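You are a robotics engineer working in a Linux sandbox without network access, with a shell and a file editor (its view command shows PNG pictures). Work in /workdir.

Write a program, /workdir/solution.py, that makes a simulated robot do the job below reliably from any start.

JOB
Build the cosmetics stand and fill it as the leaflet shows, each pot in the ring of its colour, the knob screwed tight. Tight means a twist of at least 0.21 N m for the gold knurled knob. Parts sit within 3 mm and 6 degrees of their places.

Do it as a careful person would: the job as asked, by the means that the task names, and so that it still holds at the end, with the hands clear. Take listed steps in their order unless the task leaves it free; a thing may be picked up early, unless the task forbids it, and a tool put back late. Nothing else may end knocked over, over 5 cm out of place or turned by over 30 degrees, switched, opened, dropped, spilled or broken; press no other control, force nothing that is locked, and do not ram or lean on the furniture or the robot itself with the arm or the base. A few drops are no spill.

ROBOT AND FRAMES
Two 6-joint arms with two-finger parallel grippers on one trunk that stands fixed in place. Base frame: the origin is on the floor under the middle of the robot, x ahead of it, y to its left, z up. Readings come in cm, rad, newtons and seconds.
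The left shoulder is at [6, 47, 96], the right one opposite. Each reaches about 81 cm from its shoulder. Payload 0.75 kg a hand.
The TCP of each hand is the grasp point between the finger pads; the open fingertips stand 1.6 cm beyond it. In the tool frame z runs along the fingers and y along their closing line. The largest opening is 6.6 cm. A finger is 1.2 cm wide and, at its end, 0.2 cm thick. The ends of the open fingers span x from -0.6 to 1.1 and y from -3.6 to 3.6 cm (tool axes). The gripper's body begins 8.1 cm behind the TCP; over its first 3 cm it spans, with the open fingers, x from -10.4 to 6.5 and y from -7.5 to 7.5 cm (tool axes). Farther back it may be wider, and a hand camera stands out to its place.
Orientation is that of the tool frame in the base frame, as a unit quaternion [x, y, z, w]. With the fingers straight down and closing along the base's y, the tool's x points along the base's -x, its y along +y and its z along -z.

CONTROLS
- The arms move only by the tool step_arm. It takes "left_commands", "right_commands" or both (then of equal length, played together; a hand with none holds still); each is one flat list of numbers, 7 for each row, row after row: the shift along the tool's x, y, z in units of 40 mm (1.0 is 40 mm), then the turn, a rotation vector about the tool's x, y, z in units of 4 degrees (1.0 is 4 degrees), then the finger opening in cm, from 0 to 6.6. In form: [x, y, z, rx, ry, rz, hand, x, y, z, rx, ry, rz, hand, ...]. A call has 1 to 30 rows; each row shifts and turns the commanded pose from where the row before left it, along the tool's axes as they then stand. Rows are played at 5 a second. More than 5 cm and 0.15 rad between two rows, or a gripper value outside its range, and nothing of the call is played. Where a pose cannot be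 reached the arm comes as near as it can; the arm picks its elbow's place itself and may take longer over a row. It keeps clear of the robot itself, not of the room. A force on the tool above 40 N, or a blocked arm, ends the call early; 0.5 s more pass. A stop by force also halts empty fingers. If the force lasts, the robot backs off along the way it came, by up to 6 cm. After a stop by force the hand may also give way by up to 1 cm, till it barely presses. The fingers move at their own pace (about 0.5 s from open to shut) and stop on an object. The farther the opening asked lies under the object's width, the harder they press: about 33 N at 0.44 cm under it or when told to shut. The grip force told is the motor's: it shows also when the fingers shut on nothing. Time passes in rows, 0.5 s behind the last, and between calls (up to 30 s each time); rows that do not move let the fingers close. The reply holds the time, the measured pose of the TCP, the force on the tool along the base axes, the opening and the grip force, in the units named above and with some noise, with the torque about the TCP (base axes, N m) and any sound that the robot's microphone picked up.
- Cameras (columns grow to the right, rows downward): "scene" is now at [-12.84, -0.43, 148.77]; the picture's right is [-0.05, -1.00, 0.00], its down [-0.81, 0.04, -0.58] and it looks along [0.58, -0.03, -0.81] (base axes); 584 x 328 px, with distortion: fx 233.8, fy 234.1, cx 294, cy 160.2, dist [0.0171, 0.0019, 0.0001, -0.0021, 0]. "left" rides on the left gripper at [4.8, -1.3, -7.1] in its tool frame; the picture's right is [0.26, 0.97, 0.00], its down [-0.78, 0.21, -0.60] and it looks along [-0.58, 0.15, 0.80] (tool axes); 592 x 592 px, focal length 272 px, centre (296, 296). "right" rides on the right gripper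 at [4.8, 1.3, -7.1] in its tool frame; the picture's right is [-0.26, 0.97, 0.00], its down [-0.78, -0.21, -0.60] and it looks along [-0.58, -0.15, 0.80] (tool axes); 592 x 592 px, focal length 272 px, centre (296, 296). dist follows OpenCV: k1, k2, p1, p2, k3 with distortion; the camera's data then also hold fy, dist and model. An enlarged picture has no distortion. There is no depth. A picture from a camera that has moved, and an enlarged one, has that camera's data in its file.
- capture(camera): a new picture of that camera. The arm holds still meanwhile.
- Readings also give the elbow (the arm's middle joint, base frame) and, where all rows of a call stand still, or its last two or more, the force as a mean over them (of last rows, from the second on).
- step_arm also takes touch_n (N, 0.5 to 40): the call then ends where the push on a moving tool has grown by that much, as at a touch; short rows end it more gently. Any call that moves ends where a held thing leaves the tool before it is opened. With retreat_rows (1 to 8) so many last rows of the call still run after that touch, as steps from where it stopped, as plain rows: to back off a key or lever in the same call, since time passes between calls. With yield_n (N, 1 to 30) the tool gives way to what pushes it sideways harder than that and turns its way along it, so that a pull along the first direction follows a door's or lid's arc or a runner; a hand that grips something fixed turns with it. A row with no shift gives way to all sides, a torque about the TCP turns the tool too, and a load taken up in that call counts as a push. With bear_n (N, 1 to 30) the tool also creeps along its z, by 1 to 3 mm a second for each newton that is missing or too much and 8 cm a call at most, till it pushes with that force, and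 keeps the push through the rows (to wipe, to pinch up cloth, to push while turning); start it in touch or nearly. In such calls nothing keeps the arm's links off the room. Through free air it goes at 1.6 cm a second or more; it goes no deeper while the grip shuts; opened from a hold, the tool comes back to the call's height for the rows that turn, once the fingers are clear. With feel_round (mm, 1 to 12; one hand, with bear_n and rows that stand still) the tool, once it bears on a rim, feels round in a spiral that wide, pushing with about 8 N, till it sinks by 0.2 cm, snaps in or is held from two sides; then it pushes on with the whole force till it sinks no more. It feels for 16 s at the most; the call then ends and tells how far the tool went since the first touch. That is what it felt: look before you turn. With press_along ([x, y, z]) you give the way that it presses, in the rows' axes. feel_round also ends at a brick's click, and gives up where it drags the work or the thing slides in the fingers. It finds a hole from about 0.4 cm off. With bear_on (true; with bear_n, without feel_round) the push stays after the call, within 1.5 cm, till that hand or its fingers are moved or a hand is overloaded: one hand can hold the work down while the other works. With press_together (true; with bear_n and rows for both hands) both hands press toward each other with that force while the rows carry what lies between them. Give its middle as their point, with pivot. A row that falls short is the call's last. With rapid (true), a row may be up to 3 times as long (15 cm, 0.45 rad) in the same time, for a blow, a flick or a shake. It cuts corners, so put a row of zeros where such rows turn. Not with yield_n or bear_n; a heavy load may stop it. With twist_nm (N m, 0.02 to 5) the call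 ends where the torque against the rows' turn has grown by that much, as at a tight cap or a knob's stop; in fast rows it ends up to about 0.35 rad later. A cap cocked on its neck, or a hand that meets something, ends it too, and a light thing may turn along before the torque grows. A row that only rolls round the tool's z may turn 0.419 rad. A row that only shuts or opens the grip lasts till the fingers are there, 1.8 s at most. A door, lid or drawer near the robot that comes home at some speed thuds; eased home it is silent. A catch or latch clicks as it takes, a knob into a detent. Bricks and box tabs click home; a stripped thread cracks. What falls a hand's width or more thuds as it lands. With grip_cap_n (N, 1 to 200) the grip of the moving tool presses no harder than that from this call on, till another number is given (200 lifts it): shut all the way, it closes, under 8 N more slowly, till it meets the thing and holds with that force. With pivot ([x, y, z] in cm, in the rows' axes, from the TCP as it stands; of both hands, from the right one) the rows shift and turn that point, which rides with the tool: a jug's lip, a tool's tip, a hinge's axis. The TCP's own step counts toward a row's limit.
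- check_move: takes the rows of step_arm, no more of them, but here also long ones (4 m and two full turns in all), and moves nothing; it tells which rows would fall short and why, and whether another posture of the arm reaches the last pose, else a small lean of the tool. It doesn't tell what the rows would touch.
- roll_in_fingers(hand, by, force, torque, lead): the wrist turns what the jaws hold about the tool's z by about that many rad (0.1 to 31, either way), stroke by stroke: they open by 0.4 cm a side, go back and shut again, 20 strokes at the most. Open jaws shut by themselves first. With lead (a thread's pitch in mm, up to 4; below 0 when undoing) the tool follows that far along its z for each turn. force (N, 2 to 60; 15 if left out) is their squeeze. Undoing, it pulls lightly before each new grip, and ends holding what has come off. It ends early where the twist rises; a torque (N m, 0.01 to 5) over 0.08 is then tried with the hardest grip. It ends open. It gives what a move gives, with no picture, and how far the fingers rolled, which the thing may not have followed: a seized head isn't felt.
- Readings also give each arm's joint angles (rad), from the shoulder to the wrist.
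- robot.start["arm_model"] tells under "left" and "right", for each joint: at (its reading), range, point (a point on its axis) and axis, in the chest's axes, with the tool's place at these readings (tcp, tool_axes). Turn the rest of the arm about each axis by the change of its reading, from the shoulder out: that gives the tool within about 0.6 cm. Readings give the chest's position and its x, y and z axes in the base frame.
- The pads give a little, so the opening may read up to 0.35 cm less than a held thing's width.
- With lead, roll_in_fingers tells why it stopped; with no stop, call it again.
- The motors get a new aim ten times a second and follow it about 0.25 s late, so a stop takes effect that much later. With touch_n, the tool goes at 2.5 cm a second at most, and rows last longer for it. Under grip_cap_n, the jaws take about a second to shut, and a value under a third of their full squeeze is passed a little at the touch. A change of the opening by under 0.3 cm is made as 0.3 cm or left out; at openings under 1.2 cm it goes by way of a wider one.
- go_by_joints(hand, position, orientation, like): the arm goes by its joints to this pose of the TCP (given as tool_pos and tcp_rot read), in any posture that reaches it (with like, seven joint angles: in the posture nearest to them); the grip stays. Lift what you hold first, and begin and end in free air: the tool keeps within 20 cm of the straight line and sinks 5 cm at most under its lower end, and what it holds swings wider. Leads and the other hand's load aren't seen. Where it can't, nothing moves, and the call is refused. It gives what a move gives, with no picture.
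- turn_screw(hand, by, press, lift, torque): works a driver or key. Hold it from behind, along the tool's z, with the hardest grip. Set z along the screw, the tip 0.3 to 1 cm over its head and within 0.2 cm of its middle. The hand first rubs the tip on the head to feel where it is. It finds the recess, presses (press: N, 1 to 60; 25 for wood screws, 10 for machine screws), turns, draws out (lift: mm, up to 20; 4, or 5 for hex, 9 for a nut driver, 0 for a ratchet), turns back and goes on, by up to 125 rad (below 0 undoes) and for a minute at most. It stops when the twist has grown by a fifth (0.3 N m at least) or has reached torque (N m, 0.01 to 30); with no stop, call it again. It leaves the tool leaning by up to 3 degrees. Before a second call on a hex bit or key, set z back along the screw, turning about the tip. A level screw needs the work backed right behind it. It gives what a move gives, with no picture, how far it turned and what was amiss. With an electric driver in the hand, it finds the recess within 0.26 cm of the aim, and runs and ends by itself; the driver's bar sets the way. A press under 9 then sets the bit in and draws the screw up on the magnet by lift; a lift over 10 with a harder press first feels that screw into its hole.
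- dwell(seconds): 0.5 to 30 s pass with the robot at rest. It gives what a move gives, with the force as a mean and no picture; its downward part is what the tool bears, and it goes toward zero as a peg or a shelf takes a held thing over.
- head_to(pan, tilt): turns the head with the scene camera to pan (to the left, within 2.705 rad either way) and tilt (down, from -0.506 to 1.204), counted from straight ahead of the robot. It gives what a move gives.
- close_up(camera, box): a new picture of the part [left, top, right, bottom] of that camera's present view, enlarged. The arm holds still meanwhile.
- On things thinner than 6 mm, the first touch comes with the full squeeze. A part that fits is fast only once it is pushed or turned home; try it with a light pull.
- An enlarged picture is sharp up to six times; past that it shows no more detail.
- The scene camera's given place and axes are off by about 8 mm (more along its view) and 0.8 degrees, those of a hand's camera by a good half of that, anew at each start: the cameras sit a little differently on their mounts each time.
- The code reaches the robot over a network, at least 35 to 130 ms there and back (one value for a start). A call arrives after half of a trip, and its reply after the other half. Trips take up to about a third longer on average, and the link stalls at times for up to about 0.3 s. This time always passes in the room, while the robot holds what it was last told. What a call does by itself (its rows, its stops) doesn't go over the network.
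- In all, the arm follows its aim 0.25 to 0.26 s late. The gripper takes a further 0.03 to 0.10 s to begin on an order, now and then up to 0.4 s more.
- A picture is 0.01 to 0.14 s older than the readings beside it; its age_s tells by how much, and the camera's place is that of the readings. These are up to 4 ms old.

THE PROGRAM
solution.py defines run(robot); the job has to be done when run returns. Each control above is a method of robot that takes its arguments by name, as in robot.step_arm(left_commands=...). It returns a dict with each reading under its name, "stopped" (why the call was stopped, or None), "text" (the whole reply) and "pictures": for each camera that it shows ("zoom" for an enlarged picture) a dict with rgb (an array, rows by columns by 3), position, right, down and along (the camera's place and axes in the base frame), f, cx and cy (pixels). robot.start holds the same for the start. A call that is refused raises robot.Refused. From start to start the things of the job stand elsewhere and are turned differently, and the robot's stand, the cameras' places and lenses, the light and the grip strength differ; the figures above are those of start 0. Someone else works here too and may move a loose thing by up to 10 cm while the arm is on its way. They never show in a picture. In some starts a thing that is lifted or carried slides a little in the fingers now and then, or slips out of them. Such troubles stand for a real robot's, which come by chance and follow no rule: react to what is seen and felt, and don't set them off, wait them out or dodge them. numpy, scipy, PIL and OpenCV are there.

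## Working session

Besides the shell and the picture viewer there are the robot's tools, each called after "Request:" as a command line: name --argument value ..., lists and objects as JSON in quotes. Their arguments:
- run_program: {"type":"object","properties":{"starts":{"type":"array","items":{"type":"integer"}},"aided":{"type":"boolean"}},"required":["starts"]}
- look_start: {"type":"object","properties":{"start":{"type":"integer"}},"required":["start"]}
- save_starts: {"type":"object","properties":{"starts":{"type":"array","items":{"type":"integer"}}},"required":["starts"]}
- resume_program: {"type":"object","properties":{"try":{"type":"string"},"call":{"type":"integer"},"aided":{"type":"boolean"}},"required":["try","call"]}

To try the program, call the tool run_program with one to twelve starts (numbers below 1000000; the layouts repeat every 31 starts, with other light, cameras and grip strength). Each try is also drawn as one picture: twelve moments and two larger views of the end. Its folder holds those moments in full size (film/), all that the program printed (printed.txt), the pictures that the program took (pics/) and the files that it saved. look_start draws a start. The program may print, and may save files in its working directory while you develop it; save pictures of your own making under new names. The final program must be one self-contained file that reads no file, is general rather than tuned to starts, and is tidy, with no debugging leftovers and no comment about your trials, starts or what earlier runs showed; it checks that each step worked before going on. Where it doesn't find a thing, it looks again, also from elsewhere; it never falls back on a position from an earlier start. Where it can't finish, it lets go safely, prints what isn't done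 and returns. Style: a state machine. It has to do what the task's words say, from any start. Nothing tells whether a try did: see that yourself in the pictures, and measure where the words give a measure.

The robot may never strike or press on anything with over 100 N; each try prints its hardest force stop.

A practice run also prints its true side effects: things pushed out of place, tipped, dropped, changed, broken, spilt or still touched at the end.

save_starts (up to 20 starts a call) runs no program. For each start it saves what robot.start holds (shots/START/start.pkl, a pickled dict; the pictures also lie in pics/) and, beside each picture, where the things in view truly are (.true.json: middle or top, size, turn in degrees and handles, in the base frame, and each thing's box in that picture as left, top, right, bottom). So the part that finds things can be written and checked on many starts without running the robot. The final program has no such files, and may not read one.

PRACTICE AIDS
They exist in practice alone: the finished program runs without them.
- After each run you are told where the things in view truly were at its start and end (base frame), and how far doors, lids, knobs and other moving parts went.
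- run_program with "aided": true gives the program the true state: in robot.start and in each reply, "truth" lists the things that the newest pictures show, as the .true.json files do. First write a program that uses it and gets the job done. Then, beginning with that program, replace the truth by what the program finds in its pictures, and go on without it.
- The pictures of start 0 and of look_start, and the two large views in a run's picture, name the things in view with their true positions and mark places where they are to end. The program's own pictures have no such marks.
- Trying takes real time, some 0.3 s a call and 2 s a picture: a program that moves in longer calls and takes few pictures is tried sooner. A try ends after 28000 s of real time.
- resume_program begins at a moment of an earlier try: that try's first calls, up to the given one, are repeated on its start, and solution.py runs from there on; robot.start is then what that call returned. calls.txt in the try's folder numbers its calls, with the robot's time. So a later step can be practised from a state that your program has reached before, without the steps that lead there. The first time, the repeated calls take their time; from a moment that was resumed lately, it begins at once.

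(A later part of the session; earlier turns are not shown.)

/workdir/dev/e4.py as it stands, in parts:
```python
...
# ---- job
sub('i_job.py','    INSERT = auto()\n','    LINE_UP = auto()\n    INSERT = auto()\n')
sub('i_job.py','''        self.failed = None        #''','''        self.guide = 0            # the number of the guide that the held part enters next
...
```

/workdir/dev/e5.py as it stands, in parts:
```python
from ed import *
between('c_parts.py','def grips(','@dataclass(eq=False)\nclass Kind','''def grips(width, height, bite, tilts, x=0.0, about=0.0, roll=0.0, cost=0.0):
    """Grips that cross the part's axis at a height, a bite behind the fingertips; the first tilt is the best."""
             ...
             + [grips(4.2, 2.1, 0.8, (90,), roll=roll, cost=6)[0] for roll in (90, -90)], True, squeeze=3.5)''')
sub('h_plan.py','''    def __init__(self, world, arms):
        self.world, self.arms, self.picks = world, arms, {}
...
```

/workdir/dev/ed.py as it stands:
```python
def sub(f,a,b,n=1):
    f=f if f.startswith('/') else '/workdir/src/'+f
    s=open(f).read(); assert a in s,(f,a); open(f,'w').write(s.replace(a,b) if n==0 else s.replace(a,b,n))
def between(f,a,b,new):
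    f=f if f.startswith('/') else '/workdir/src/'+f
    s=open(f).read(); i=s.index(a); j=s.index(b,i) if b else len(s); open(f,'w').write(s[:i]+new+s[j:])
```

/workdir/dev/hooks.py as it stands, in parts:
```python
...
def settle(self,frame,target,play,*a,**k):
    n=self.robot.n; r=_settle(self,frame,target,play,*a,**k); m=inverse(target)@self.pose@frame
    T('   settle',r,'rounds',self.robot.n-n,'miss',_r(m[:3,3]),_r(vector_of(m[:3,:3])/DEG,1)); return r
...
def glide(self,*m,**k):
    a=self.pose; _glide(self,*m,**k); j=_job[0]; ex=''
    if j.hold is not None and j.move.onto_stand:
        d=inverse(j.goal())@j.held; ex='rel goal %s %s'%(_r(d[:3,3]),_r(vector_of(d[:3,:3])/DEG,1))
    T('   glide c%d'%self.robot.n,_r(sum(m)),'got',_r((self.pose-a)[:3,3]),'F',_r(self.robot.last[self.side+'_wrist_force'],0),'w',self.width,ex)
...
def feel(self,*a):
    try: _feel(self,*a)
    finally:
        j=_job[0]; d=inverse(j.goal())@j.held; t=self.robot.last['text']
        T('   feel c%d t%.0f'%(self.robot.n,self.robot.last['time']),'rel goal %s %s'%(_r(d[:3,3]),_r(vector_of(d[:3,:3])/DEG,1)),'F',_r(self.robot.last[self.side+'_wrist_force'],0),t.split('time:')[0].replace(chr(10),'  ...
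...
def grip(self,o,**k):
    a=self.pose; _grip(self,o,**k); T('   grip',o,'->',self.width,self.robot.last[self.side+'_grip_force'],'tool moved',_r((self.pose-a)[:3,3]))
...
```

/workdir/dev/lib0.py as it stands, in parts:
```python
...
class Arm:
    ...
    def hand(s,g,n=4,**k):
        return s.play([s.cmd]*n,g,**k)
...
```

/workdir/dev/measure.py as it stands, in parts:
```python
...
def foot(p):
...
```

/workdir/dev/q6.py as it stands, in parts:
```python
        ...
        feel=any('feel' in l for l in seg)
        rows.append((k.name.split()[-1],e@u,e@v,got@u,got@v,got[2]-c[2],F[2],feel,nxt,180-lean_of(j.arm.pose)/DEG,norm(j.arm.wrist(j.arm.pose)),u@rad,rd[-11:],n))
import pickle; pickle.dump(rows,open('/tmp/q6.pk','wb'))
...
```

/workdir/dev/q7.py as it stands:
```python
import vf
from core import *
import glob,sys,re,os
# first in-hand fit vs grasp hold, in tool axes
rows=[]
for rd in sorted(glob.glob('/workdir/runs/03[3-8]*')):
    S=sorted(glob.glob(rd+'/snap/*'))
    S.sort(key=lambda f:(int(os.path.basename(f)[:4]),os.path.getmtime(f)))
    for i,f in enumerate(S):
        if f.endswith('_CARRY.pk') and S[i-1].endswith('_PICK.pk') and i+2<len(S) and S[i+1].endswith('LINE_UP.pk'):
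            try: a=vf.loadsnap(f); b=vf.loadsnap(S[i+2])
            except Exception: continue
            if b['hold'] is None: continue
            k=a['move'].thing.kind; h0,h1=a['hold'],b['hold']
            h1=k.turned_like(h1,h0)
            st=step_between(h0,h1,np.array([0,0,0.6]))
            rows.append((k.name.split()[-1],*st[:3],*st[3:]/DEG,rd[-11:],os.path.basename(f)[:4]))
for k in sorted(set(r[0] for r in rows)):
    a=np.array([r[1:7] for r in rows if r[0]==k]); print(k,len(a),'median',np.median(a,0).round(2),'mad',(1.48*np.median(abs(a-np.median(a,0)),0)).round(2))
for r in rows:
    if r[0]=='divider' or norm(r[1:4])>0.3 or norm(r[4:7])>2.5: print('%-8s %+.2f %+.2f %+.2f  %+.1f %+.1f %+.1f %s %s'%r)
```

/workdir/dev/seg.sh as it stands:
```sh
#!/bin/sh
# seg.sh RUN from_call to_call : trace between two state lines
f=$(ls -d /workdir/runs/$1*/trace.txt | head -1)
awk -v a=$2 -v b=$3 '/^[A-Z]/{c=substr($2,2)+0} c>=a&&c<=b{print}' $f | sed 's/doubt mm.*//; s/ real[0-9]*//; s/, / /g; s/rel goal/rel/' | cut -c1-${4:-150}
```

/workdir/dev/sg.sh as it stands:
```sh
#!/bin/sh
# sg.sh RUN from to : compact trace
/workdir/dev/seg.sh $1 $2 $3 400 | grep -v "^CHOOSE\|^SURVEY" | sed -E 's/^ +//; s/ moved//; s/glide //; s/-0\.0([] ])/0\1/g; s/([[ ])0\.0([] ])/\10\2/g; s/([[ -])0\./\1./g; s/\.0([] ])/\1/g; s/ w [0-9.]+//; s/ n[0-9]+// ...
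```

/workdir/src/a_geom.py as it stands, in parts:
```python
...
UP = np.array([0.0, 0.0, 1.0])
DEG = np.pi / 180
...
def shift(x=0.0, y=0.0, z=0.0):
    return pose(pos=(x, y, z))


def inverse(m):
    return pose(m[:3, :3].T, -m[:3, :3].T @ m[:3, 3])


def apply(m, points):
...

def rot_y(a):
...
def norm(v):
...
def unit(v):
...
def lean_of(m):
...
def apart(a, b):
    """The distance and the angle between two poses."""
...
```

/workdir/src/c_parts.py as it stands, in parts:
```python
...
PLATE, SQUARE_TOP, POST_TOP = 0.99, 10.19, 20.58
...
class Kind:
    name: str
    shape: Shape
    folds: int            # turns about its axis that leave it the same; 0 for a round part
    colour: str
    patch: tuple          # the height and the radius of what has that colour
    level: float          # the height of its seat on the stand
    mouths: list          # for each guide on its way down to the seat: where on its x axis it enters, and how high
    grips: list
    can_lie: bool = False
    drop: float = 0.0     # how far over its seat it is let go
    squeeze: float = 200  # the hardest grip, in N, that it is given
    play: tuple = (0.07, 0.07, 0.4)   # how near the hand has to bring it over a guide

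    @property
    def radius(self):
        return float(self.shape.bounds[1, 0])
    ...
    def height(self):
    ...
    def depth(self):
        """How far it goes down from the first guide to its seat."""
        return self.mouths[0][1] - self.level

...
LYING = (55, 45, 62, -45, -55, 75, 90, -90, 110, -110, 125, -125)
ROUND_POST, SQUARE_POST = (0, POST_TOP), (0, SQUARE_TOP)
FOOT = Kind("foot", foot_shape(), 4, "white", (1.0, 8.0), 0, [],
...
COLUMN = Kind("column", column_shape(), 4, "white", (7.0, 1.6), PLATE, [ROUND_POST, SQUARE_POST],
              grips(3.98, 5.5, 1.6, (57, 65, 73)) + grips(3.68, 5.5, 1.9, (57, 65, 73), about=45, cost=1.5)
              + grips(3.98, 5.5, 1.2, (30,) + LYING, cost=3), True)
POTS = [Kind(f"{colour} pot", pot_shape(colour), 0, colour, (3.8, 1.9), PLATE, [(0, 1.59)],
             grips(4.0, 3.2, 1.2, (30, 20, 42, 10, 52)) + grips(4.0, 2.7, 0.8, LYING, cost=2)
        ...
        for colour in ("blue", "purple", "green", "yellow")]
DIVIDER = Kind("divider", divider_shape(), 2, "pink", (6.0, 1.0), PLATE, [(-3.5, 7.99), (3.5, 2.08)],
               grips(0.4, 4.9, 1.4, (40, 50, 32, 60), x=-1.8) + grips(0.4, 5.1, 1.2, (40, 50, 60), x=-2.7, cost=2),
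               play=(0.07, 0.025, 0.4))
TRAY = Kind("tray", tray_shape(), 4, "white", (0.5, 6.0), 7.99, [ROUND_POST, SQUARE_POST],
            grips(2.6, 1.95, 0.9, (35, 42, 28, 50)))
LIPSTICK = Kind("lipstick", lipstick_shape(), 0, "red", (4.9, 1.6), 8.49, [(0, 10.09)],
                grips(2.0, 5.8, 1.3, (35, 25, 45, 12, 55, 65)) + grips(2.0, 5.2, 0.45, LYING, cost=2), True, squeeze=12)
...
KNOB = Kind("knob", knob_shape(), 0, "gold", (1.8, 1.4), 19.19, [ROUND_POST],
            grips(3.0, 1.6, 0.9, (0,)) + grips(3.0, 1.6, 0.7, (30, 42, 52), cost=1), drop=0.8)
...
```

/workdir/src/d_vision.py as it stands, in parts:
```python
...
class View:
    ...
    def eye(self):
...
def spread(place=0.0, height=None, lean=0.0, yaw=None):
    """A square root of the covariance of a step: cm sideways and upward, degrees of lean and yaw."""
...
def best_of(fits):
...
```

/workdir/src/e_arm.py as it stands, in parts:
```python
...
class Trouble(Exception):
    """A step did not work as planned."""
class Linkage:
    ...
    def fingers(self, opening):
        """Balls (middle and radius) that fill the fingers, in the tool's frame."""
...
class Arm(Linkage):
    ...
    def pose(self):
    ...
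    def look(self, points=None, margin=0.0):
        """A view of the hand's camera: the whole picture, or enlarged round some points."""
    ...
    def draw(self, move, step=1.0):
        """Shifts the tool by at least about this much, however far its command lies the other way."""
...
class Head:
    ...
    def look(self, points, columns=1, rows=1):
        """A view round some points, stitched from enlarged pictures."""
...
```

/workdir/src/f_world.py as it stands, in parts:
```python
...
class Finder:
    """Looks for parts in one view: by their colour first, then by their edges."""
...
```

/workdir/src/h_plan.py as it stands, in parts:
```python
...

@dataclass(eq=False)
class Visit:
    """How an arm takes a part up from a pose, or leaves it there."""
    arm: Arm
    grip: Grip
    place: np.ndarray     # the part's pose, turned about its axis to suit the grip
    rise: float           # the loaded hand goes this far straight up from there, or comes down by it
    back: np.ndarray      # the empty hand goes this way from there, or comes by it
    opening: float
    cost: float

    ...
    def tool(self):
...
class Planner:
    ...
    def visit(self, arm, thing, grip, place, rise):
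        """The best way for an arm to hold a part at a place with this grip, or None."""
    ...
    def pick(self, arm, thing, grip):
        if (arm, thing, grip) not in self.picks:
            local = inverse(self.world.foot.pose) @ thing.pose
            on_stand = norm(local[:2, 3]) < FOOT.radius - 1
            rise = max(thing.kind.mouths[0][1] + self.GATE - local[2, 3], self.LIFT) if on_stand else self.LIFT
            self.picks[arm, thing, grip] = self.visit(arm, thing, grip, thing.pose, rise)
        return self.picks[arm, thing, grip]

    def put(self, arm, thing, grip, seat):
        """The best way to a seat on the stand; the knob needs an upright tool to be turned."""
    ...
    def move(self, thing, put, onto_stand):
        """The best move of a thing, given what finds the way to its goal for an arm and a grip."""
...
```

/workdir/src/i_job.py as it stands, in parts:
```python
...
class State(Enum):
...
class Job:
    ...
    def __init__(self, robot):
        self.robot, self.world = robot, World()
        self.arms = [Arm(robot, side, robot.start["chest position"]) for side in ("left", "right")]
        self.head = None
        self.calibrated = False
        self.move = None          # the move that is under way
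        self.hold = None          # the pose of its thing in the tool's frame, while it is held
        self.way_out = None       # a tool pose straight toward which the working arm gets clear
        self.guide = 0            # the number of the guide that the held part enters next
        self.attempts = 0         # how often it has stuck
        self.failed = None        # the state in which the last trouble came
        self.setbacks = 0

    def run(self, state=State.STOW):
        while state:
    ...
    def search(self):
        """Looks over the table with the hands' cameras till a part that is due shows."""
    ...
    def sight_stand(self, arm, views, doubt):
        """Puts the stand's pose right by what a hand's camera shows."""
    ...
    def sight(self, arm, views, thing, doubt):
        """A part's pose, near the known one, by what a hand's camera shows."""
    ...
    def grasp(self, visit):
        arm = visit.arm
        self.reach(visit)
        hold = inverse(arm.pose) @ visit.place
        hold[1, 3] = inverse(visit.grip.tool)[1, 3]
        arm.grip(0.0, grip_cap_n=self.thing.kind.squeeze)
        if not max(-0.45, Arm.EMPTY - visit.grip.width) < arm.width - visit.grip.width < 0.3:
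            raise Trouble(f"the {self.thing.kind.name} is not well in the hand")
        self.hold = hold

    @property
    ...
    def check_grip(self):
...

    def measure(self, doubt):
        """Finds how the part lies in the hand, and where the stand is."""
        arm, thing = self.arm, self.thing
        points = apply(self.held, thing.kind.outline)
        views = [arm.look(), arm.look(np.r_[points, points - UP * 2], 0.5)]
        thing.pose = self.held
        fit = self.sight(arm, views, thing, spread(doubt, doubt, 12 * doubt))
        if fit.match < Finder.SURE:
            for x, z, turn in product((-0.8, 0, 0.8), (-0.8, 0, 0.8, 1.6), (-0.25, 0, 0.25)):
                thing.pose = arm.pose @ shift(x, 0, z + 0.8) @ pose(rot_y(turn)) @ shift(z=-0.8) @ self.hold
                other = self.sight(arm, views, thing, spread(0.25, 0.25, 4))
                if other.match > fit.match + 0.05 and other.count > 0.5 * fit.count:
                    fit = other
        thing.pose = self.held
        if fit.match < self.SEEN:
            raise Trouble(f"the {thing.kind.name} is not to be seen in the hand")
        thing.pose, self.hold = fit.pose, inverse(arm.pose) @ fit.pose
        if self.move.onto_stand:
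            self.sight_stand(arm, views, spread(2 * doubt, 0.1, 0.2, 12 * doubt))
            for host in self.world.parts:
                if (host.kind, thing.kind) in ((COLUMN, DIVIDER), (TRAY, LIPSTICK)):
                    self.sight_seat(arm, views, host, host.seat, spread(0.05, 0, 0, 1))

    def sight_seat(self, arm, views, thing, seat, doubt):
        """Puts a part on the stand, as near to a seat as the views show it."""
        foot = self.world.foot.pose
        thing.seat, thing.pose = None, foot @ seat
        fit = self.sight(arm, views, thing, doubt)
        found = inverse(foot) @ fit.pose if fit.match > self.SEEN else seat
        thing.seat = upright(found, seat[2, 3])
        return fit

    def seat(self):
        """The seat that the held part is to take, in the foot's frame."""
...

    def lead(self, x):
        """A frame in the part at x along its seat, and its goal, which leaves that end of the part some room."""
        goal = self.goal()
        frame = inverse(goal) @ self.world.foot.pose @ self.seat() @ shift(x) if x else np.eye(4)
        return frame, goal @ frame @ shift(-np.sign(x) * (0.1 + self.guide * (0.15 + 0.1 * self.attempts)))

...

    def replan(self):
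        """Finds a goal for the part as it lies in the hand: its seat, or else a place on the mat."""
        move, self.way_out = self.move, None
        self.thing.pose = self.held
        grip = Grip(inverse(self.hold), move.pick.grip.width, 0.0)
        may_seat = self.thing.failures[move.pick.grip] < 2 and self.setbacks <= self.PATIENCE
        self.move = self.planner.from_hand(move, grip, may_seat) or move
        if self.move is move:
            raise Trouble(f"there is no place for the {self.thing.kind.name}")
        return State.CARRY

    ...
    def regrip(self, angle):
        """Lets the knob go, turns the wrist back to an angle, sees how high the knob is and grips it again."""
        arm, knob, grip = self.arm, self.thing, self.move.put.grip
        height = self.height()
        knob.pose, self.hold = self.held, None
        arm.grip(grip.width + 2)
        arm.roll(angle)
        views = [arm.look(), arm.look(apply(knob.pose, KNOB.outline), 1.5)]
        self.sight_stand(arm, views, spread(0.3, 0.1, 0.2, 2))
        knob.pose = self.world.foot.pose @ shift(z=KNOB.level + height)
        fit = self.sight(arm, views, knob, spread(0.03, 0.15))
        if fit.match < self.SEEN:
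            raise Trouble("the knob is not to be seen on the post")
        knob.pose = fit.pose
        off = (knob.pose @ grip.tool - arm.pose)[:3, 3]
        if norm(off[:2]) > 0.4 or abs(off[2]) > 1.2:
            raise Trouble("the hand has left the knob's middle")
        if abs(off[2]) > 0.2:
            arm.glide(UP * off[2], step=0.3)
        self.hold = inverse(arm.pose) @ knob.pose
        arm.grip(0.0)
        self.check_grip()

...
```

View /workdir/v/a.png

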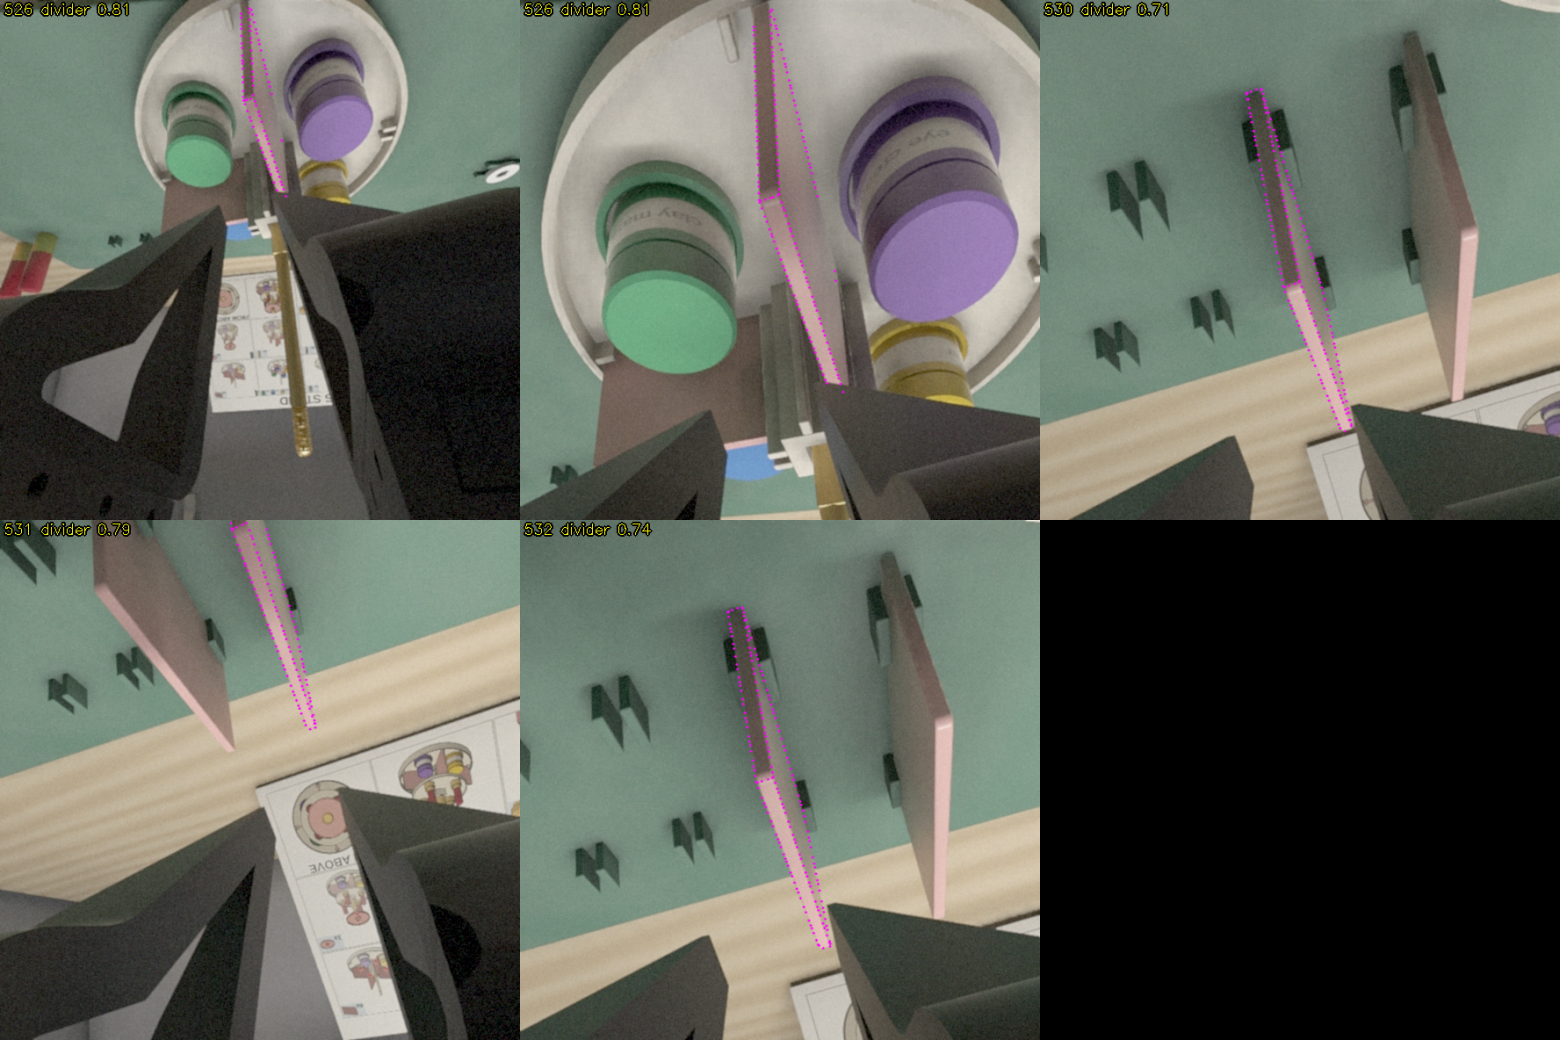

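```bash
cd /workdir/dev && sed -i "s/rows.append((k.name.split()\[-1\],e@u/tan=np.cross(UP,rad)*j.arm.hand; extra.append((k.name.split()[-1],got@rad,got@tan,got[2]-c[2],F[2],feel,norm(j.arm.wrist(j.arm.pose)),*j.arm.joints)); rows.append((k.name.split()[-1],e@u/; s/^rows=\[\]/rows=[]; extra=[]/" q6.py && cat >> q6.py <<'E'
a=np.array([r[1:] for r in extra if r[4]<7 and not r[5] and r[3]<0.4]); print(len(a),a[:,:3].mean(0).round(3),a[:,:3].std(0).round(3))
for lo,hi in ((0,45),(45,50),(50,53),(53,55),(55,60)):
    b=a[(a[:,5]>lo)&(a[:,5]<=hi)]; print(lo,hi,len(b),b[:,:3].mean(0).round(3),b[:,:3].std(0).round(3))
for lo,hi in ((0,.5),(.5,.8),(.8,1.1),(1.1,3)):
    b=a[(a[:,10]>lo)&(a[:,10]<=hi)]; print('q4',lo,hi,len(b),b[:,:3].mean(0).round(3),b[:,:3].std(0).round(3))
for lo,hi in ((0,.3),(.3,.7),(.7,1.1),(1.1,3)):
    b=a[(abs(a[:,9])>lo)&(abs(a[:,9])<=hi)]; print('q3',lo,hi,len(b),b[:,:3].mean(0).round(3),b[:,:3].std(0).round(3))
E
python3 q6.py | tail -14
```

```text
91 [ 0.038 -0.02   0.126] [0.086 0.07  0.105]
0 45 20 [ 0.029 -0.029  0.095] [0.09  0.06  0.088]
45 50 22 [ 0.058 -0.021  0.122] [0.072 0.071 0.109]
50 53 26 [ 0.027 -0.014  0.121] [0.085 0.054 0.112]
53 55 16 [ 0.055 -0.031  0.152] [0.091 0.096 0.09 ]
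55 60 7 [0.003 0.014 0.184] [0.083 0.068 0.106]
q4 0 0.5 6 [ 0.052 -0.026  0.122] [0.086 0.047 0.098]
q4 0.5 0.8 29 [ 0.03  -0.043  0.129] [0.08  0.057 0.077]
q4 0.8 1.1 33 [ 0.037 -0.018  0.121] [0.093 0.081 0.114]
q4 1.1 3 23 [0.046 0.008 0.13 ] [0.082 0.063 0.122]
q3 0 0.3 32 [0.044 0.    0.107] [0.083 0.062 0.122]
q3 0.3 0.7 33 [ 0.044 -0.03   0.127] [0.075 0.058 0.076]
q3 0.7 1.1 23 [ 0.029 -0.036  0.151] [0.102 0.088 0.106]
q3 1.1 3 3 [-0.021 -0.001  0.117] [0.059 0.056 0.128]
```

```bash
cd /workdir/dev && python3 - <<'E'
s=open('q7.py').read()
s=s.replace("rows.append(","n=int(os.path.basename(S[i-1])[:4]); L=open(rd+'/trace.txt').read(); L=L[L.rindex('PICK c%d '%n):]; mv=np.array(eval(re.search(r'grip 0.0 -> .*tool moved (\\[.*\\])',L).group(1)))@a['move'].pick.tool[:3,:3]; ex.append((k.name.split()[-1],*st[:3],*mv)); rows.append(").replace("rows=[]","rows=[]; ex=[]")
s=s[:s.index("for k in sorted")]+'''
for ks in (['pot'],['lipstick'],['divider'],['column','dish','knob','spacer','tray','washer']):
    a=np.array([r[1:] for r in ex if r[0] in ks and abs(r[1])<1])
    for ax in (0,2):
        p=np.polyfit(a[:,3+ax],a[:,ax],1); print(ks[0],len(a),'axis',ax,'slope %.2f off %.2f'%tuple(p),'sd move %.2f mean %.2f'%(a[:,3+ax].std(),a[:,3+ax].mean()),'sd before %.3f after %.3f'%(a[:,ax].std(),(a[:,ax]+a[:,3+ax]).std()))
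'''
open('q8.py','w').write(s)
E
python3 q8.py
```

```text
pot 25 axis 0 slope -0.57 off -0.01 sd move 0.10 mean -0.06 sd before 0.088 after 0.078
pot 25 axis 2 slope -0.93 off -0.01 sd move 0.08 mean 0.13 sd before 0.087 after 0.041
lipstick 20 axis 0 slope -0.87 off -0.01 sd move 0.11 mean -0.08 sd before 0.122 after 0.075
lipstick 20 axis 2 slope -1.16 off -0.03 sd move 0.08 mean 0.10 sd before 0.104 after 0.056
divider 24 axis 0 slope 0.01 off -0.06 sd move 0.05 mean -0.08 sd before 0.058 after 0.076
divider 24 axis 2 slope 0.08 off 0.08 sd move 0.03 mean 0.05 sd before 0.096 after 0.102
column 30 axis 0 slope -0.97 off -0.00 sd move 0.04 mean -0.02 sd before 0.091 after 0.082
column 30 axis 2 slope 0.01 off -0.02 sd move 0.03 mean 0.04 sd before 0.102 after 0.106
```

```bash
cd /workdir/dev && cp -r ../src /tmp/src_038 && python3 - <<'E'
from ed import *
# guides
sub('c_parts.py','''@dataclass(eq=False)
class Kind:''','''@dataclass
class Guide:
    """What a part enters on its way down to its seat."""
    top: float            # its height over the foot's base
    x: float = 0.0        # where on its x axis the part enters it
    room: float = 0.0     # how far along that axis the part keeps from its seat meanwhile


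@dataclass(eq=False)
class Kind:''')
sub('c_parts.py',"    mouths: list          # for each guide on its way down to the seat: where on its x axis it enters, and how high\n","    guides: list\n")
sub('c_parts.py',"self.mouths[0][1]","self.guides[0].top")
sub('c_parts.py',"ROUND_POST, SQUARE_POST = (0, POST_TOP), (0, SQUARE_TOP)","ROUND_POST, SQUARE_POST = Guide(POST_TOP), Guide(SQUARE_TOP)\nRING, SOCKET, GROOVE, LUGS = Guide(1.59), Guide(10.09), Guide(7.99, -3.5, 0.05), Guide(2.08, 3.5, -0.25)")
sub('c_parts.py',"[(0, 1.59)]","[RING]"); sub('c_parts.py',"[(-3.5, 7.99), (3.5, 2.08)]","[GROOVE, LUGS]"); sub('c_parts.py',"[(0, 10.09)]","[SOCKET]")
sub('h_plan.py',"thing.kind.mouths[0][1]","thing.kind.guides[0].top")
sub('i_job.py',"""        self.guide = 0            # the number of the guide that the held part enters next
        self.attempts = 0         # how often it has stuck
""","""        self.attempts = 0         # how often the held part has stuck
""")
sub('i_job.py',"""        hold = inverse(arm.pose) @ visit.place
        hold[1, 3] = inverse(visit.grip.tool)[1, 3]
        arm.grip(0.0, grip_cap_n=self.thing.kind.squeeze)
""","""        arm.grip(0.0, grip_cap_n=self.thing.kind.squeeze)
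""")
sub('i_job.py',"""        self.hold = hold
""","""        self.hold = inverse(arm.pose) @ visit.place
        self.hold[1, 3] = inverse(visit.grip.tool)[1, 3]
""")
between('i_job.py','    def measure(self','    def sight_seat','''    def sight_held(self, views, doubt):
        """The pose of the part in the hand; it may have slid far between the fingers."""
        arm, thing = self.arm, self.thing
        thing.pose = self.held
        fit = self.sight(arm, views, thing, spread(doubt, doubt, 12 * doubt))
        if fit.match < Finder.SURE - 0.04:
            for x, z, turn in product((-0.8, 0, 0.8), (-0.8, 0, 0.8, 1.6), (-0.25, 0, 0.25)):
                thing.pose = arm.pose @ shift(x, 0, z + 0.8) @ pose(rot_y(turn)) @ shift(z=-0.8) @ self.hold
                other = self.sight(arm, views, thing, spread(0.25, 0.25, 4))
                if other.match > fit.match + 0.05 and other.count > 0.5 * fit.count:
                    fit = other
        thing.pose = self.held
        if fit.match < self.SEEN:
            raise Trouble(f"the {thing.kind.name} is not to be seen in the hand")
        distance, angle = apart(thing.pose @ shift(z=3), fit.pose @ shift(z=3))
        if thing.kind is DIVIDER and distance < 0.45 and angle < 2.5 * DEG:
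            # Seen edge-on, it shows small moves only across its plane.
            across = np.kron(np.eye(2), arm.pose[:3, :3]) @ np.diag([0, 0.1, 0, 1.2 * DEG, 0, 1.2 * DEG])
            fit = self.sight(arm, views, thing, across)
        return fit.pose

    def measure(self, doubt):
        """Finds how the part lies in the hand, and where the stand is."""
        arm, thing = self.arm, self.thing
        points = apply(self.held, thing.kind.outline)
        views = [arm.look(), arm.look(np.r_[points, points - UP * 2], 0.5)]
        thing.pose = self.sight_held(views, doubt)
        self.hold = inverse(arm.pose) @ thing.pose
        if self.move.onto_stand:
            self.sight_stand(arm, views, spread(2 * doubt, 0.1, 0.2, 12 * doubt))
            for host in self.world.parts:
                if (host.kind, thing.kind) in ((COLUMN, DIVIDER), (TRAY, LIPSTICK)):
                    self.sight_seat(arm, views, host, host.seat, spread(0.05, 0, 0, 1))

''')
between('i_job.py','    def lead(self','    def replan','''    def lead(self, guide):
        """A frame in the held part where it enters a guide, and that frame's goal."""
        goal = self.goal()
        frame = inverse(goal) @ self.world.foot.pose @ self.seat() @ shift(guide.x) if guide.x else np.eye(4)
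        return frame, goal @ frame @ shift(guide.room)

    def lower(self, height, step, guide=None):
        """Takes the held part down to a height over its goal, in line with a guide, and tells whether it gets there."""
        lag = 0.0
        while self.height() > height + 0.1 and lag < 0.75:
            before, aside = self.height(), 0.0
            down = min(before - height + 0.05, 3.0)
            if guide and down > 1.5:
                frame, goal = self.lead(guide)
                aside = (goal - self.held @ frame)[:3, 3] * (0.7, 0.7, 0)
            self.arm.glide(aside - UP * down, step=step)
            lag += 0.95 * down - (before - self.height())
        return self.height() < height + 0.2

    def sink(self, height, step, guide=None):
        """Lowers the held part likewise; where it catches, the hand feels round for the way on."""
        while not self.lower(height, step, guide):
            caught = self.height()
            self.arm.feel(3, 4)
            if self.height() > caught - 0.15:
                return False
        return True

    def hover(self):
        """A frame in the held part, and its place over the first guide.

        A touch from below springs the hand outward and forward, so the place lies a little the other way.
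        """
        arm, kind = self.arm, self.thing.kind
        frame, goal = self.lead(kind.guides[0])
        spring = (0.04 * unit((arm.pose - arm.base)[:3, 3]) + 0.1 * arm.pose[:3, 2]) * (1, 1, 0)
        return frame, shift(*UP * (kind.depth + 0.7) - spring) @ goal

    def line_up(self):
        """Holds the part squarely over its first guide, unless it has come to lie otherwise in the hand."""
        play = self.thing.kind.play
        self.measure(0.3)
        for room in (1.4, 1.9, 1.9):
            distance, angle = apart(self.hold, inverse(self.move.put.grip.tool))
            if distance > 0.6 or angle > 5 * DEG:
                return State.REPLAN
            frame, place = self.hover()
            self.arm.settle(self.hold @ frame, place, play)
            self.measure(0.1)
            frame, place = self.hover()
            miss = inverse(place) @ self.held @ frame
            if norm(miss[:3, 3] / play) < room and lean_of(miss) < 1.5 * DEG:
                break
        return State.INSERT

    def enter(self, guide):
        """Lowers the held part into a guide, and tells whether it is seen in it."""
        kind = self.thing.kind
        top = guide.top - kind.level
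        inside = max(top - 1.1, kind.drop + 0.1)
        if not ((guide is kind.guides[0] or self.sink(top + 0.4, 1.0, guide)) and self.sink(inside, 0.3)):
            return False
        self.measure(0.15)
        ends = apply(inverse(self.goal()) @ self.held, [(other.x, 0, 0) for other in kind.guides])
        return self.height() < inside + 0.3 and np.abs(ends[:, 1]).max() < 0.4 and apart(self.held, self.goal())[1] < 4 * DEG

    def insert(self):
        """Takes the part through its guides to its seat; where it sticks, it is drawn out for another attempt."""
        kind = self.thing.kind
        if all(map(self.enter, kind.guides)) and self.sink(kind.drop + 0.5, 1.0, kind.guides[-1]) and self.sink(kind.drop, 0.3):
            return State.SCREW if kind is KNOB else State.RELEASE
        self.arm.draw(UP * max(kind.depth + 1.2 - self.height(), 1.0))
        self.check_grip()
        self.attempts += 1
        if self.attempts % 3 == 0:
            raise Trouble(f"the {kind.name} does not go in")
        return State.LINE_UP

''')
sub('i_job.py',"""        fit = self.sight(arm, views, knob, spread(0.03, 0.15))
        if fit.match < self.SEEN:
""","""        fit = self.sight(arm, views, knob, spread(0.03, 0.15))
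        if fit.match < self.SEEN + 0.1:
            fit = best_of([fit, self.sight(arm, views, knob, spread(0.2, 0.3, 2, 0))])
        if fit.match < self.SEEN:
""")
sub('i_job.py',"""                self.setbacks = 0
                return State.SURVEY
""","""                thing.seat, self.setbacks = thing.seat if thing.kind in (COLUMN, TRAY) else seat, 0
                return State.SURVEY
""")
E
grep -n "mouths\|self.guide\b\|\.aside(x" ../src/*.py sim.py hooks.py; cat sim.py; ./sg.sh 038_start34 921 1010 130 | head -90
```

```text
"""offline planner test on the true layouts"""
from surv0 import *
import os
def world_of(s,rng):
    flip=s//100*np.pi/2; s%=100
    T=truth(s); W=World()
    def named(n): 
        out=[]
        for t in T:
            if (t['name'].endswith(n) or n=='tray' and n in t['name']) and all(norm(np.subtract(t['centre'],o['centre']))>.5 for o in out): out.append(t)
        return out
    dv=sorted(named('divider'),key=lambda t:-t['centre'][1]); a=(dv[0]['yaw']*DEG+np.pi/2)%np.pi-np.pi/2
    a=bearing(np.subtract(dv[0]['centre'],dv[-1]['centre']))-np.pi/2
    W.mat=pose(rot_z(a),np.r_[dv[0]['centre'][:2],75]-rot_z(a)@RACKS[0])
    f=named('foot')[0]; W.foot.pose=pose(rot_z(f['yaw']*DEG),(*f['centre'][:2],75))
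    W.rings=dict(zip([p.colour for p in POTS],rng.permutation(4)))
    for kind in dict.fromkeys(t.kind for t in W.parts):
        ths=[t for t in W.parts if t.kind is kind]; tr=named(kind.name)
        for k,th in enumerate(ths):
            if kind is DIVIDER: th.pose=W.holders(kind)[k]; continue
            if k<len(tr):
                t=tr[k]; c=np.array(t['centre'])
                if t['tilt']>60: rot=rot_z(t['yaw']*DEG+flip)@rot_y(t['tilt']*DEG)
                elif t['tilt']>2: rot=rot_of(np.cross(UP,W.off_mat(c)[1])*t['tilt']*DEG)@rot_z(t['yaw']*DEG)
                else: rot=rot_z(t['yaw']*DEG)
                th.pose=pose(rot,c-rot[:,2]*kind.height/2)
            elif kind is WASHER: th.pose=W.holders(kind)[0]
            else:
                at={DISH:(-11,35,0),KNOB:(-13,10,0),TRAY:(12,33,0),COLUMN:(-12,-11,0),SPACER:(2,-12,0)}.get(kind,(0,-35,0))
                th.pose=W.mat@shift(*at)
                while W.crowded(kind,th.pose) and False: th.pose=shift(y=1)@th.pose
    return W
class FakeArm(Arm):
    joints=None
def arms_of(s):
    rd=load(f'/workdir/shots/{s%100}/start.pkl'); R=type('R',(),dict(start=rd)); A=[FakeArm(R,side,rd['chest position']) for side in('left','right')]
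    for a in A: a.joints=a.park
    return A
def describe(m):
    g=m.pick.grip; t=round(180-lean_of(g.tool)/DEG)
    if m.thing.kind is FOOT:
        return '%s%s%d(%.0f,%.0f %+.0f)'%('PUSH' if g in PUSHES else 'HAUL',m.pick.arm.side[0],t,*m.put.place[:2,3],wrap(yaw_of(m.put.place)-yaw_of(m.pick.place))/DEG)
    return '%s%s:%s%d/%.1f'%('' if m.onto_stand else 'ASIDE-',m.thing.kind.name[:3],m.pick.arm.side[0],t,m.cost)
def go(W,A,arm,tool,opening):
    r=Planner(W,A).route(arm,arm.joints,arm.posture(tool),opening)
    if not r: raise Trouble('no way')
def sim(s,W=None):
    rng=np.random.default_rng(s); W=W or world_of(s,rng); A=arms_of(s); out=[]; t0=time.time(); tr=0
    while W.due() and len(out)<45:
        ready=[t for t in W.due() if t.pose is not None]
        if not ready: out.append('UNKNOWN '+W.due()[0].kind.name); break
        t=time.time(); m=Planner(W,A).next_move(ready); t=time.time()-t
        if not m: out.append('STUCK '+str([(t.kind.name,t.pose[:3,3].round(0).tolist(),round(lean_of(t.pose)/DEG)) for t in ready])); break
        out.append(describe(m)+('[%.0fs]'%t if t>4 else '')); arm=m.pick.arm; th=m.thing; t=time.time()
        try:
            if th is W.foot: W.foot.pose=m.put.place@inverse(m.pick.place)@W.foot.pose
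            else:
                th.pose=shift(z=-th.kind.drop*m.onto_stand)@m.put.place
                if m.onto_stand: th.seat=min(W.seats(th.kind),key=lambda x:apart(W.foot.pose@x,m.put.place)[0])
            arm.joints=arm.posture(shift(*m.put.back)@m.put.tool); go(W,A,arm,arm.tool(arm.park),m.put.opening)
        except Trouble as e:
            out.append('TROUBLE '+str(e)); break
        tr+=time.time()-t
    print(s,'%.0fs'%(time.time()-t0),len(out),' '.join(out if os.environ.get('V') else [o for o in out if o[:5] in('STUCK','TROUB','UNKNO')]),flush=True)
    return W
if __name__=='__main__':
    for s in sys.argv[1:]: sim(int(s))
PICK c921 t1199 knob l0 cost .5 from [24.1 14.3 75] lean 0
fit279 knob m0.68 [.05 .03 .05] [0 .1 0] 
settle True 3 [.02 .05 -.13] [.1 .1 .1]
c927 [-.05 -.03 -2.73] got [-.02 -.03 -2.7] F [1 -1 5] 
c928 [-.02 .01 -.63] got [.01 -.02 -.61] F [0 -2 4] 
c929 [-.04 .03 -.32] got [-.01 -.02 -.23] F [1 -2 4] 
grip 0 -> 2.82 32.8 tool [-.03 .04 -.04]
c931 [0  4.6] got [-.33 .77 3.32] F [0 0 -8] rel [-10.68 -9.95 -15.87] [-.5 2 0]
c932 [0  1.28] got [-.02 .01 1.3] F [0  -8] rel [-10.73 -9.93 -14.57] [-.5 2 0]
CARRY c932 t1216 
LINE_UP c933 t1218 
fit280 knob m0.62 [.01 0 0] [-.3 -.2 0] 
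fit281 knob m0.29 [-.3 .53 -.15] [-2.9 -6.5 1] 
fit282 knob m0.19 [-.31 .14 -.42] [-1.1 -.8 0] 
fit283 knob m0.18 [.15 .35 .14] [.4 3 .6] 
fit284 knob m0.61 [-.48 .73 -.01] [11.5 7.7 0] 
fit285 knob m0.62 [-.43 .67 -.01] [-.3 -.2 0] 
fit286 knob m0.62 [-.4 .61 -.03] [-12.2 -8.2 0] 
fit287 knob m0.25 [0 .17 -.06] [4.9 2.2 .2] 
fit288 knob m0.62 [-.44 .67 .79] [-.3 -.3 0] 
fit289 knob m0.24 [.18 .08 -.11] [-3.3 -1.1 .2] 
fit290 knob m0.24 [0 .39 .01] [-2.8 -3.1 .3] 
fit291 knob m0.33 [.44 -.17 .24] [3.9 3.1 0] 
fit292 knob m0.30 [.4 -.13 .34] [-6 -4.2 0] 
fit293 knob m0.38 [-.2 .21 -.26] [-1.7 -6.9 1.2] 
fit294 knob m0.61 [.01 0 -.8] [-.3 -.2 0] 
fit295 knob m0.41 [.03 -.04 -.81] [-9.2 -5 .2] 
fit296 knob m0.34 [-.04 .06 -.06] [-2.5 -5.5 .8] 
fit297 knob m0.62 [.01 0 0] [-.3 -.2 0] 
fit298 knob m0.49 [.04 -.06 -.04] [-10.5 -5.2 .3] 
fit299 knob m0.33 [-.02 .01 .67] [-2.9 -5.1 .7] 
fit300 knob m0.62 [.01 .01 .79] [-.3 -.2 0] 
fit301 knob m0.62 [.05 -.05 .77] [-12.2 -8.2 0] 
fit302 knob m0.24 [.25 -.2 .23] [.3 .3 0] 
fit303 knob m0.31 [.07 -.01 .12] [2 .9 0] 
fit304 knob m0.24 [.43 -.34 .16] [-5.3 -1.4 .4] 
fit305 knob m0.41 [.23 -.44 -.2] [-2.8 -7.7 1.3] 
fit306 knob m0.62 [.46 -.67 -.79] [-.3 -.2 0] 
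fit307 knob m0.27 [.24 -.52 -.49] [-6.2 -2.3 .3] 
fit308 knob m0.34 [.39 -.59 -.04] [-1.5 -5.6 1] 
fit309 knob m0.61 [.46 -.66 0] [-.3 -.2 0] 
fit310 knob m0.44 [.49 -.7 -.02] [-9.4 -5.7 .1] 
fit311 knob m0.31 [.42 -.6 .7] [-1.2 -2.4 .3] 
fit312 knob m0.62 [.46 -.65 .8] [-.3 -.2 0] 
fit313 knob m0.33 [.59 -.78 .41] [-6.5 -6.2 -.4] 
fit314 knob m0.18 [.33 -.37 .22] [2.3 2.1 -.1] 
fit315 knob m0.29 [.46 -.64 .12] [3.2 3.3 0] 
fit316 knob m0.25 [.47 -.59 -.05] [-2.8 -2.2 -.1] 
fit317 foot m0.69 [-.04 -.06 0] [.1 -.1 1.1] 
settle False 6 [-.06 -.06 -.08] [0 -.2 0]
fit318 knob m0.63 [0 0 ] [0 .1 0] 
fit319 knob m0.28 [-.35 .51 -.28] [-1.8 -2.5 .3] 
fit320 knob m0.63 [-.45 .67 -.79] [0 .1 0] 
fit321 knob m0.25 [-.11 -.01 -.07] [-2.7 2.6 .9] 
fit322 knob m0.63 [-.49 .73 .01] [11.9 8 0] 
fit323 knob m0.64 [-.45 .67 0] [0  0] 
fit324 knob m0.50 [-.42 .61 -.03] [-10.2 -4.9 .3] 
fit325 knob m0.27 [-.12 .18 .12] [4.1 3.7 -.2] 
fit326 knob m0.64 [-.44 .67 .8] [0  0] 
fit327 knob m0.30 [-.16 .42 -.09] [-7.8 -4.3 .2] 
fit328 knob m0.26 [-.01 .38 .02] [-2.9 -2.3 .1] 
fit329 knob m0.34 [.48 -.18 .19] [4.3 2.9 0] 
fit330 knob m0.31 [.38 -.17 .35] [-6.7 -4.4 .1] 
fit331 knob m0.40 [-.21 .22 -.25] [-1.4 -6.9 1.3] 
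fit332 knob m0.63 [-.01 0 -.79] [0 .1 0] 
fit333 knob m0.49 [.01 -.05 -.82] [-10.2 -4.6 .4] 
fit334 knob m0.63 [-.04 .07 .01] [11.9 8 0] 
fit335 knob m0.63 [0 0 ] [0 .1 0] 
fit336 knob m0.50 [.03 -.05 -.03] [-10 -4.9 .3] 
fit337 knob m0.34 [.16 -.06 .55] [10.1 6.2 .1] 
fit338 knob m0.64 [0  .8] [0  0] 
fit339 knob m0.64 [.04 -.06 .78] [-11.9 -7.9 0] 
fit340 knob m0.26 [.3 -.25 .19] [-2.2 -.9 -.1] 
fit341 knob m0.29 [.06 0 .09] [2.8 1.5 0] 
fit342 knob m0.31 [.03 .04 -.15] [-3.1 -1.4 .1] 
fit343 knob m0.40 [.22 -.44 -.23] [-1.9 -7.2 1.3] 
fit344 knob m0.63 [.44 -.66 -.79] [0 .1 0] 
fit345 knob m0.30 [.24 -.53 -.51] [-6 -2.9 .2] 
fit346 knob m0.35 [.38 -.59 -.04] [-2.2 -5.2 .8] 
fit347 knob m0.63 [.44 -.66 .01] [0 .1 0] 
fit348 knob m0.63 [.48 -.72 -.02] [-11.8 -7.9 .1] 
fit349 knob m0.35 [.39 -.6 .74] [-2.1 -5.1 .8] 
fit350 knob m0.23 [.24 -.55 -.07] [2.5 2.2 0] 
fit351 knob m0.23 [.28 -.3 -.09] [-2.2 -2.1 -.1] 
fit352 knob m0.20 [.26 -.4 .05] [1.1 .6 0] 
fit353 knob m0.30 [.49 -.64 .15] [3.4 1.5 0] 
fit354 knob m0.29 [.44 -.56 -.19] [-.5 .3 .1] 
fit355 foot m0.71 [-.03 .03 .03] [0 0 .2] 
INSERT c943 t1235 
c944 [0  -1.26] got [.17 .06 -1.31] F [2 -2 5] rel [0 .09 .7] [0 -.3 0]
```

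```bash
cd /workdir/dev && ./sg.sh 038_start34 778 790 130 | grep "^fit\|^[A-Z]" | awk '{printf "%s %s | ", $1, $3} END {print ""}' | cut -c1-900; ./sg.sh 038_start34 943 1010 130 | grep -v "knob m0.[1-6].*\[.*\]" | head -40; ./sg.sh 038_start34 945 1010 130 | grep -A3 -B3 TROUBLE
```

```text
CARRY t1025 | LINE_UP t1032 | fit207 m0.33 | fit208 m0.14 | fit209 m0.38 | fit210 m0.30 | fit211 m0.14 | fit212 m0.31 | fit213 m0.37 | fit214 m0.21 | fit215 m0.15 | fit216 m0.36 | fit217 m0.27 | fit218 m0.22 | fit219 m0.29 | fit220 m0.21 | fit221 m0.27 | fit222 m0.34 | fit223 m0.18 | fit224 m0.32 | fit225 m0.27 | fit226 m0.26 | fit227 m0.38 | fit228 m0.33 | fit229 m0.38 | fit230 m0.49 | fit231 m0.43 | fit232 m0.22 | fit233 m0.29 | fit234 m0.39 | fit235 m0.33 | fit236 m0.29 | fit237 m0.32 | fit238 m0.36 | fit239 m0.50 | fit240 m0.53 | fit241 m0.41 | fit242 m0.80 | fit243 m0.55 | fit244 m0.84 | REPLAN t1032 | CARRY t1032 | LINE_UP t1038 | fit245 m0.79 | fit246 m0.80 | fit247 m0.80 | fit248 m0.84 | INSERT t1042 | fit249 m0.81 | fit250 m0.84 | 
INSERT c943 t1235 
c944 [0  -1.26] got [.17 .06 -1.31] F [2 -2 5] rel [0 .09 .7] [0 -.3 0]
fit393 foot m0.75 [.03 .01 -.01] [0 0 .2] 
SCREW c946 t1244 
roll c947 t1253 2.7 {'twist_nm': .2 'bear_n': 4} True q 2.73 twist .07 F [-2 3 1] h .64 
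c948 [0  .5] got [-.04 .04 0] F [-9 10 -5] rel [-.02 -.04 .64] [.4 0 ]
grip 5 -> 5.02 .1 tool [-.06 .07 .22]
roll c950 t1258 -2.7 {} True q -2.66 twist .02 F [4 -6 3] h  
fit394 foot m0.70 [-.04 -.01 -.02] [-.1 -.1 0] 
c953 [0  -.27] got [.06 -.01 -.13] F [4 -5 4] 
grip 0 -> 2.88 32.6 tool [.02 .01 -.01]
SCREW c954 t1261 
roll c955 t1266 2.7 {'twist_nm': .2 'bear_n': 4} True q 2.73 twist -.04 F [-1 1 6] h .49 
c956 [0  .5] got [0  0] F [-7 9 0] rel [-.07 -.01 .49] [-.1 0 ]
grip 5 -> 4.99 .1 tool [-.01 .01 -.01]
roll c958 t1272 -2.7 {} True q -2.66 twist -.04 F [-6 7 -1] h  
fit396 foot m0.69 [0 .06 .03] [0 0 0] 
grip 0 -> 2.77 32.7 tool [.12 -.06 -.05]
SCREW c961 t1274 
roll c962 t1277 2.7 {'twist_nm': .2} True q 2.72 twist -.01 F [0 -1 3] h .41 
grip 5 -> 4.97 0 tool [.24 .15 .03]
roll c964 t1282 -2.7 {} True q -2.66 twist -.01 F [0 1 0] h  
fit398 foot m0.70 [-.3 -.17 0] [0 0 -2.7] 
grip 0 -> 2.88 32.7 tool [-.14 -.14 -.07]
SCREW c967 t1284 
roll c968 t1288 2.7 {'twist_nm': .2} True q 2.72 twist .06 F [-6 6 0] h .31 
grip 5 -> 4.97 .1 tool [.37 .15 .03]
roll c970 t1292 -2.7 {} True q -2.66 twist -.02 F [-2 3 -1] h  
fit400 foot m0.71 [-.09 .04 -.01] [0 -.1 -1.9] 
grip 0 -> 2.79 33.2 tool [-.23 -.21 -.08]
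SCREW c973 t1295 
roll c974 t1298 2.7 {'twist_nm': .2} True q 2.73 twist .03 F [-1 -3 1] h .19 
grip 5 -> 4.95 .2 tool [.48 .2 .08]
roll c976 t1303 -2.7 {} True q -2.66 twist -.02 F [0 2 -1] h  
fit402 foot m0.70 [-.09 -.12 .01] [0 0 -1] 
TROUBLE the hand has left the knob's middle
RECOVER c978 t1303 
grip 4.6 -> 4.55 .1 tool [.03 .02 0]
c982 [.09 -.11 4.32] got [.05 -.05 4.26] F [-7 10 -6] 
PICK c989 t1313 knob l0 cost .5 from [35.5 7.2 94.5] lean 0
roll c976 t1303 -2.7 {} True q -2.66 twist -.02 F [0 2 -1] h  
fit402 foot m0.70 [-.09 -.12 .01] [0 0 -1] 
fit403 knob m0.68 [.04 -.03 .05] [0  0] 
TROUBLE the hand has left the knob's middle
RECOVER c978 t1303 
grip 4.6 -> 4.55 .1 tool [.03 .02 0]
c982 [.09 -.11 4.32] got [.05 -.05 4.26] F [-7 10 -6] 
```

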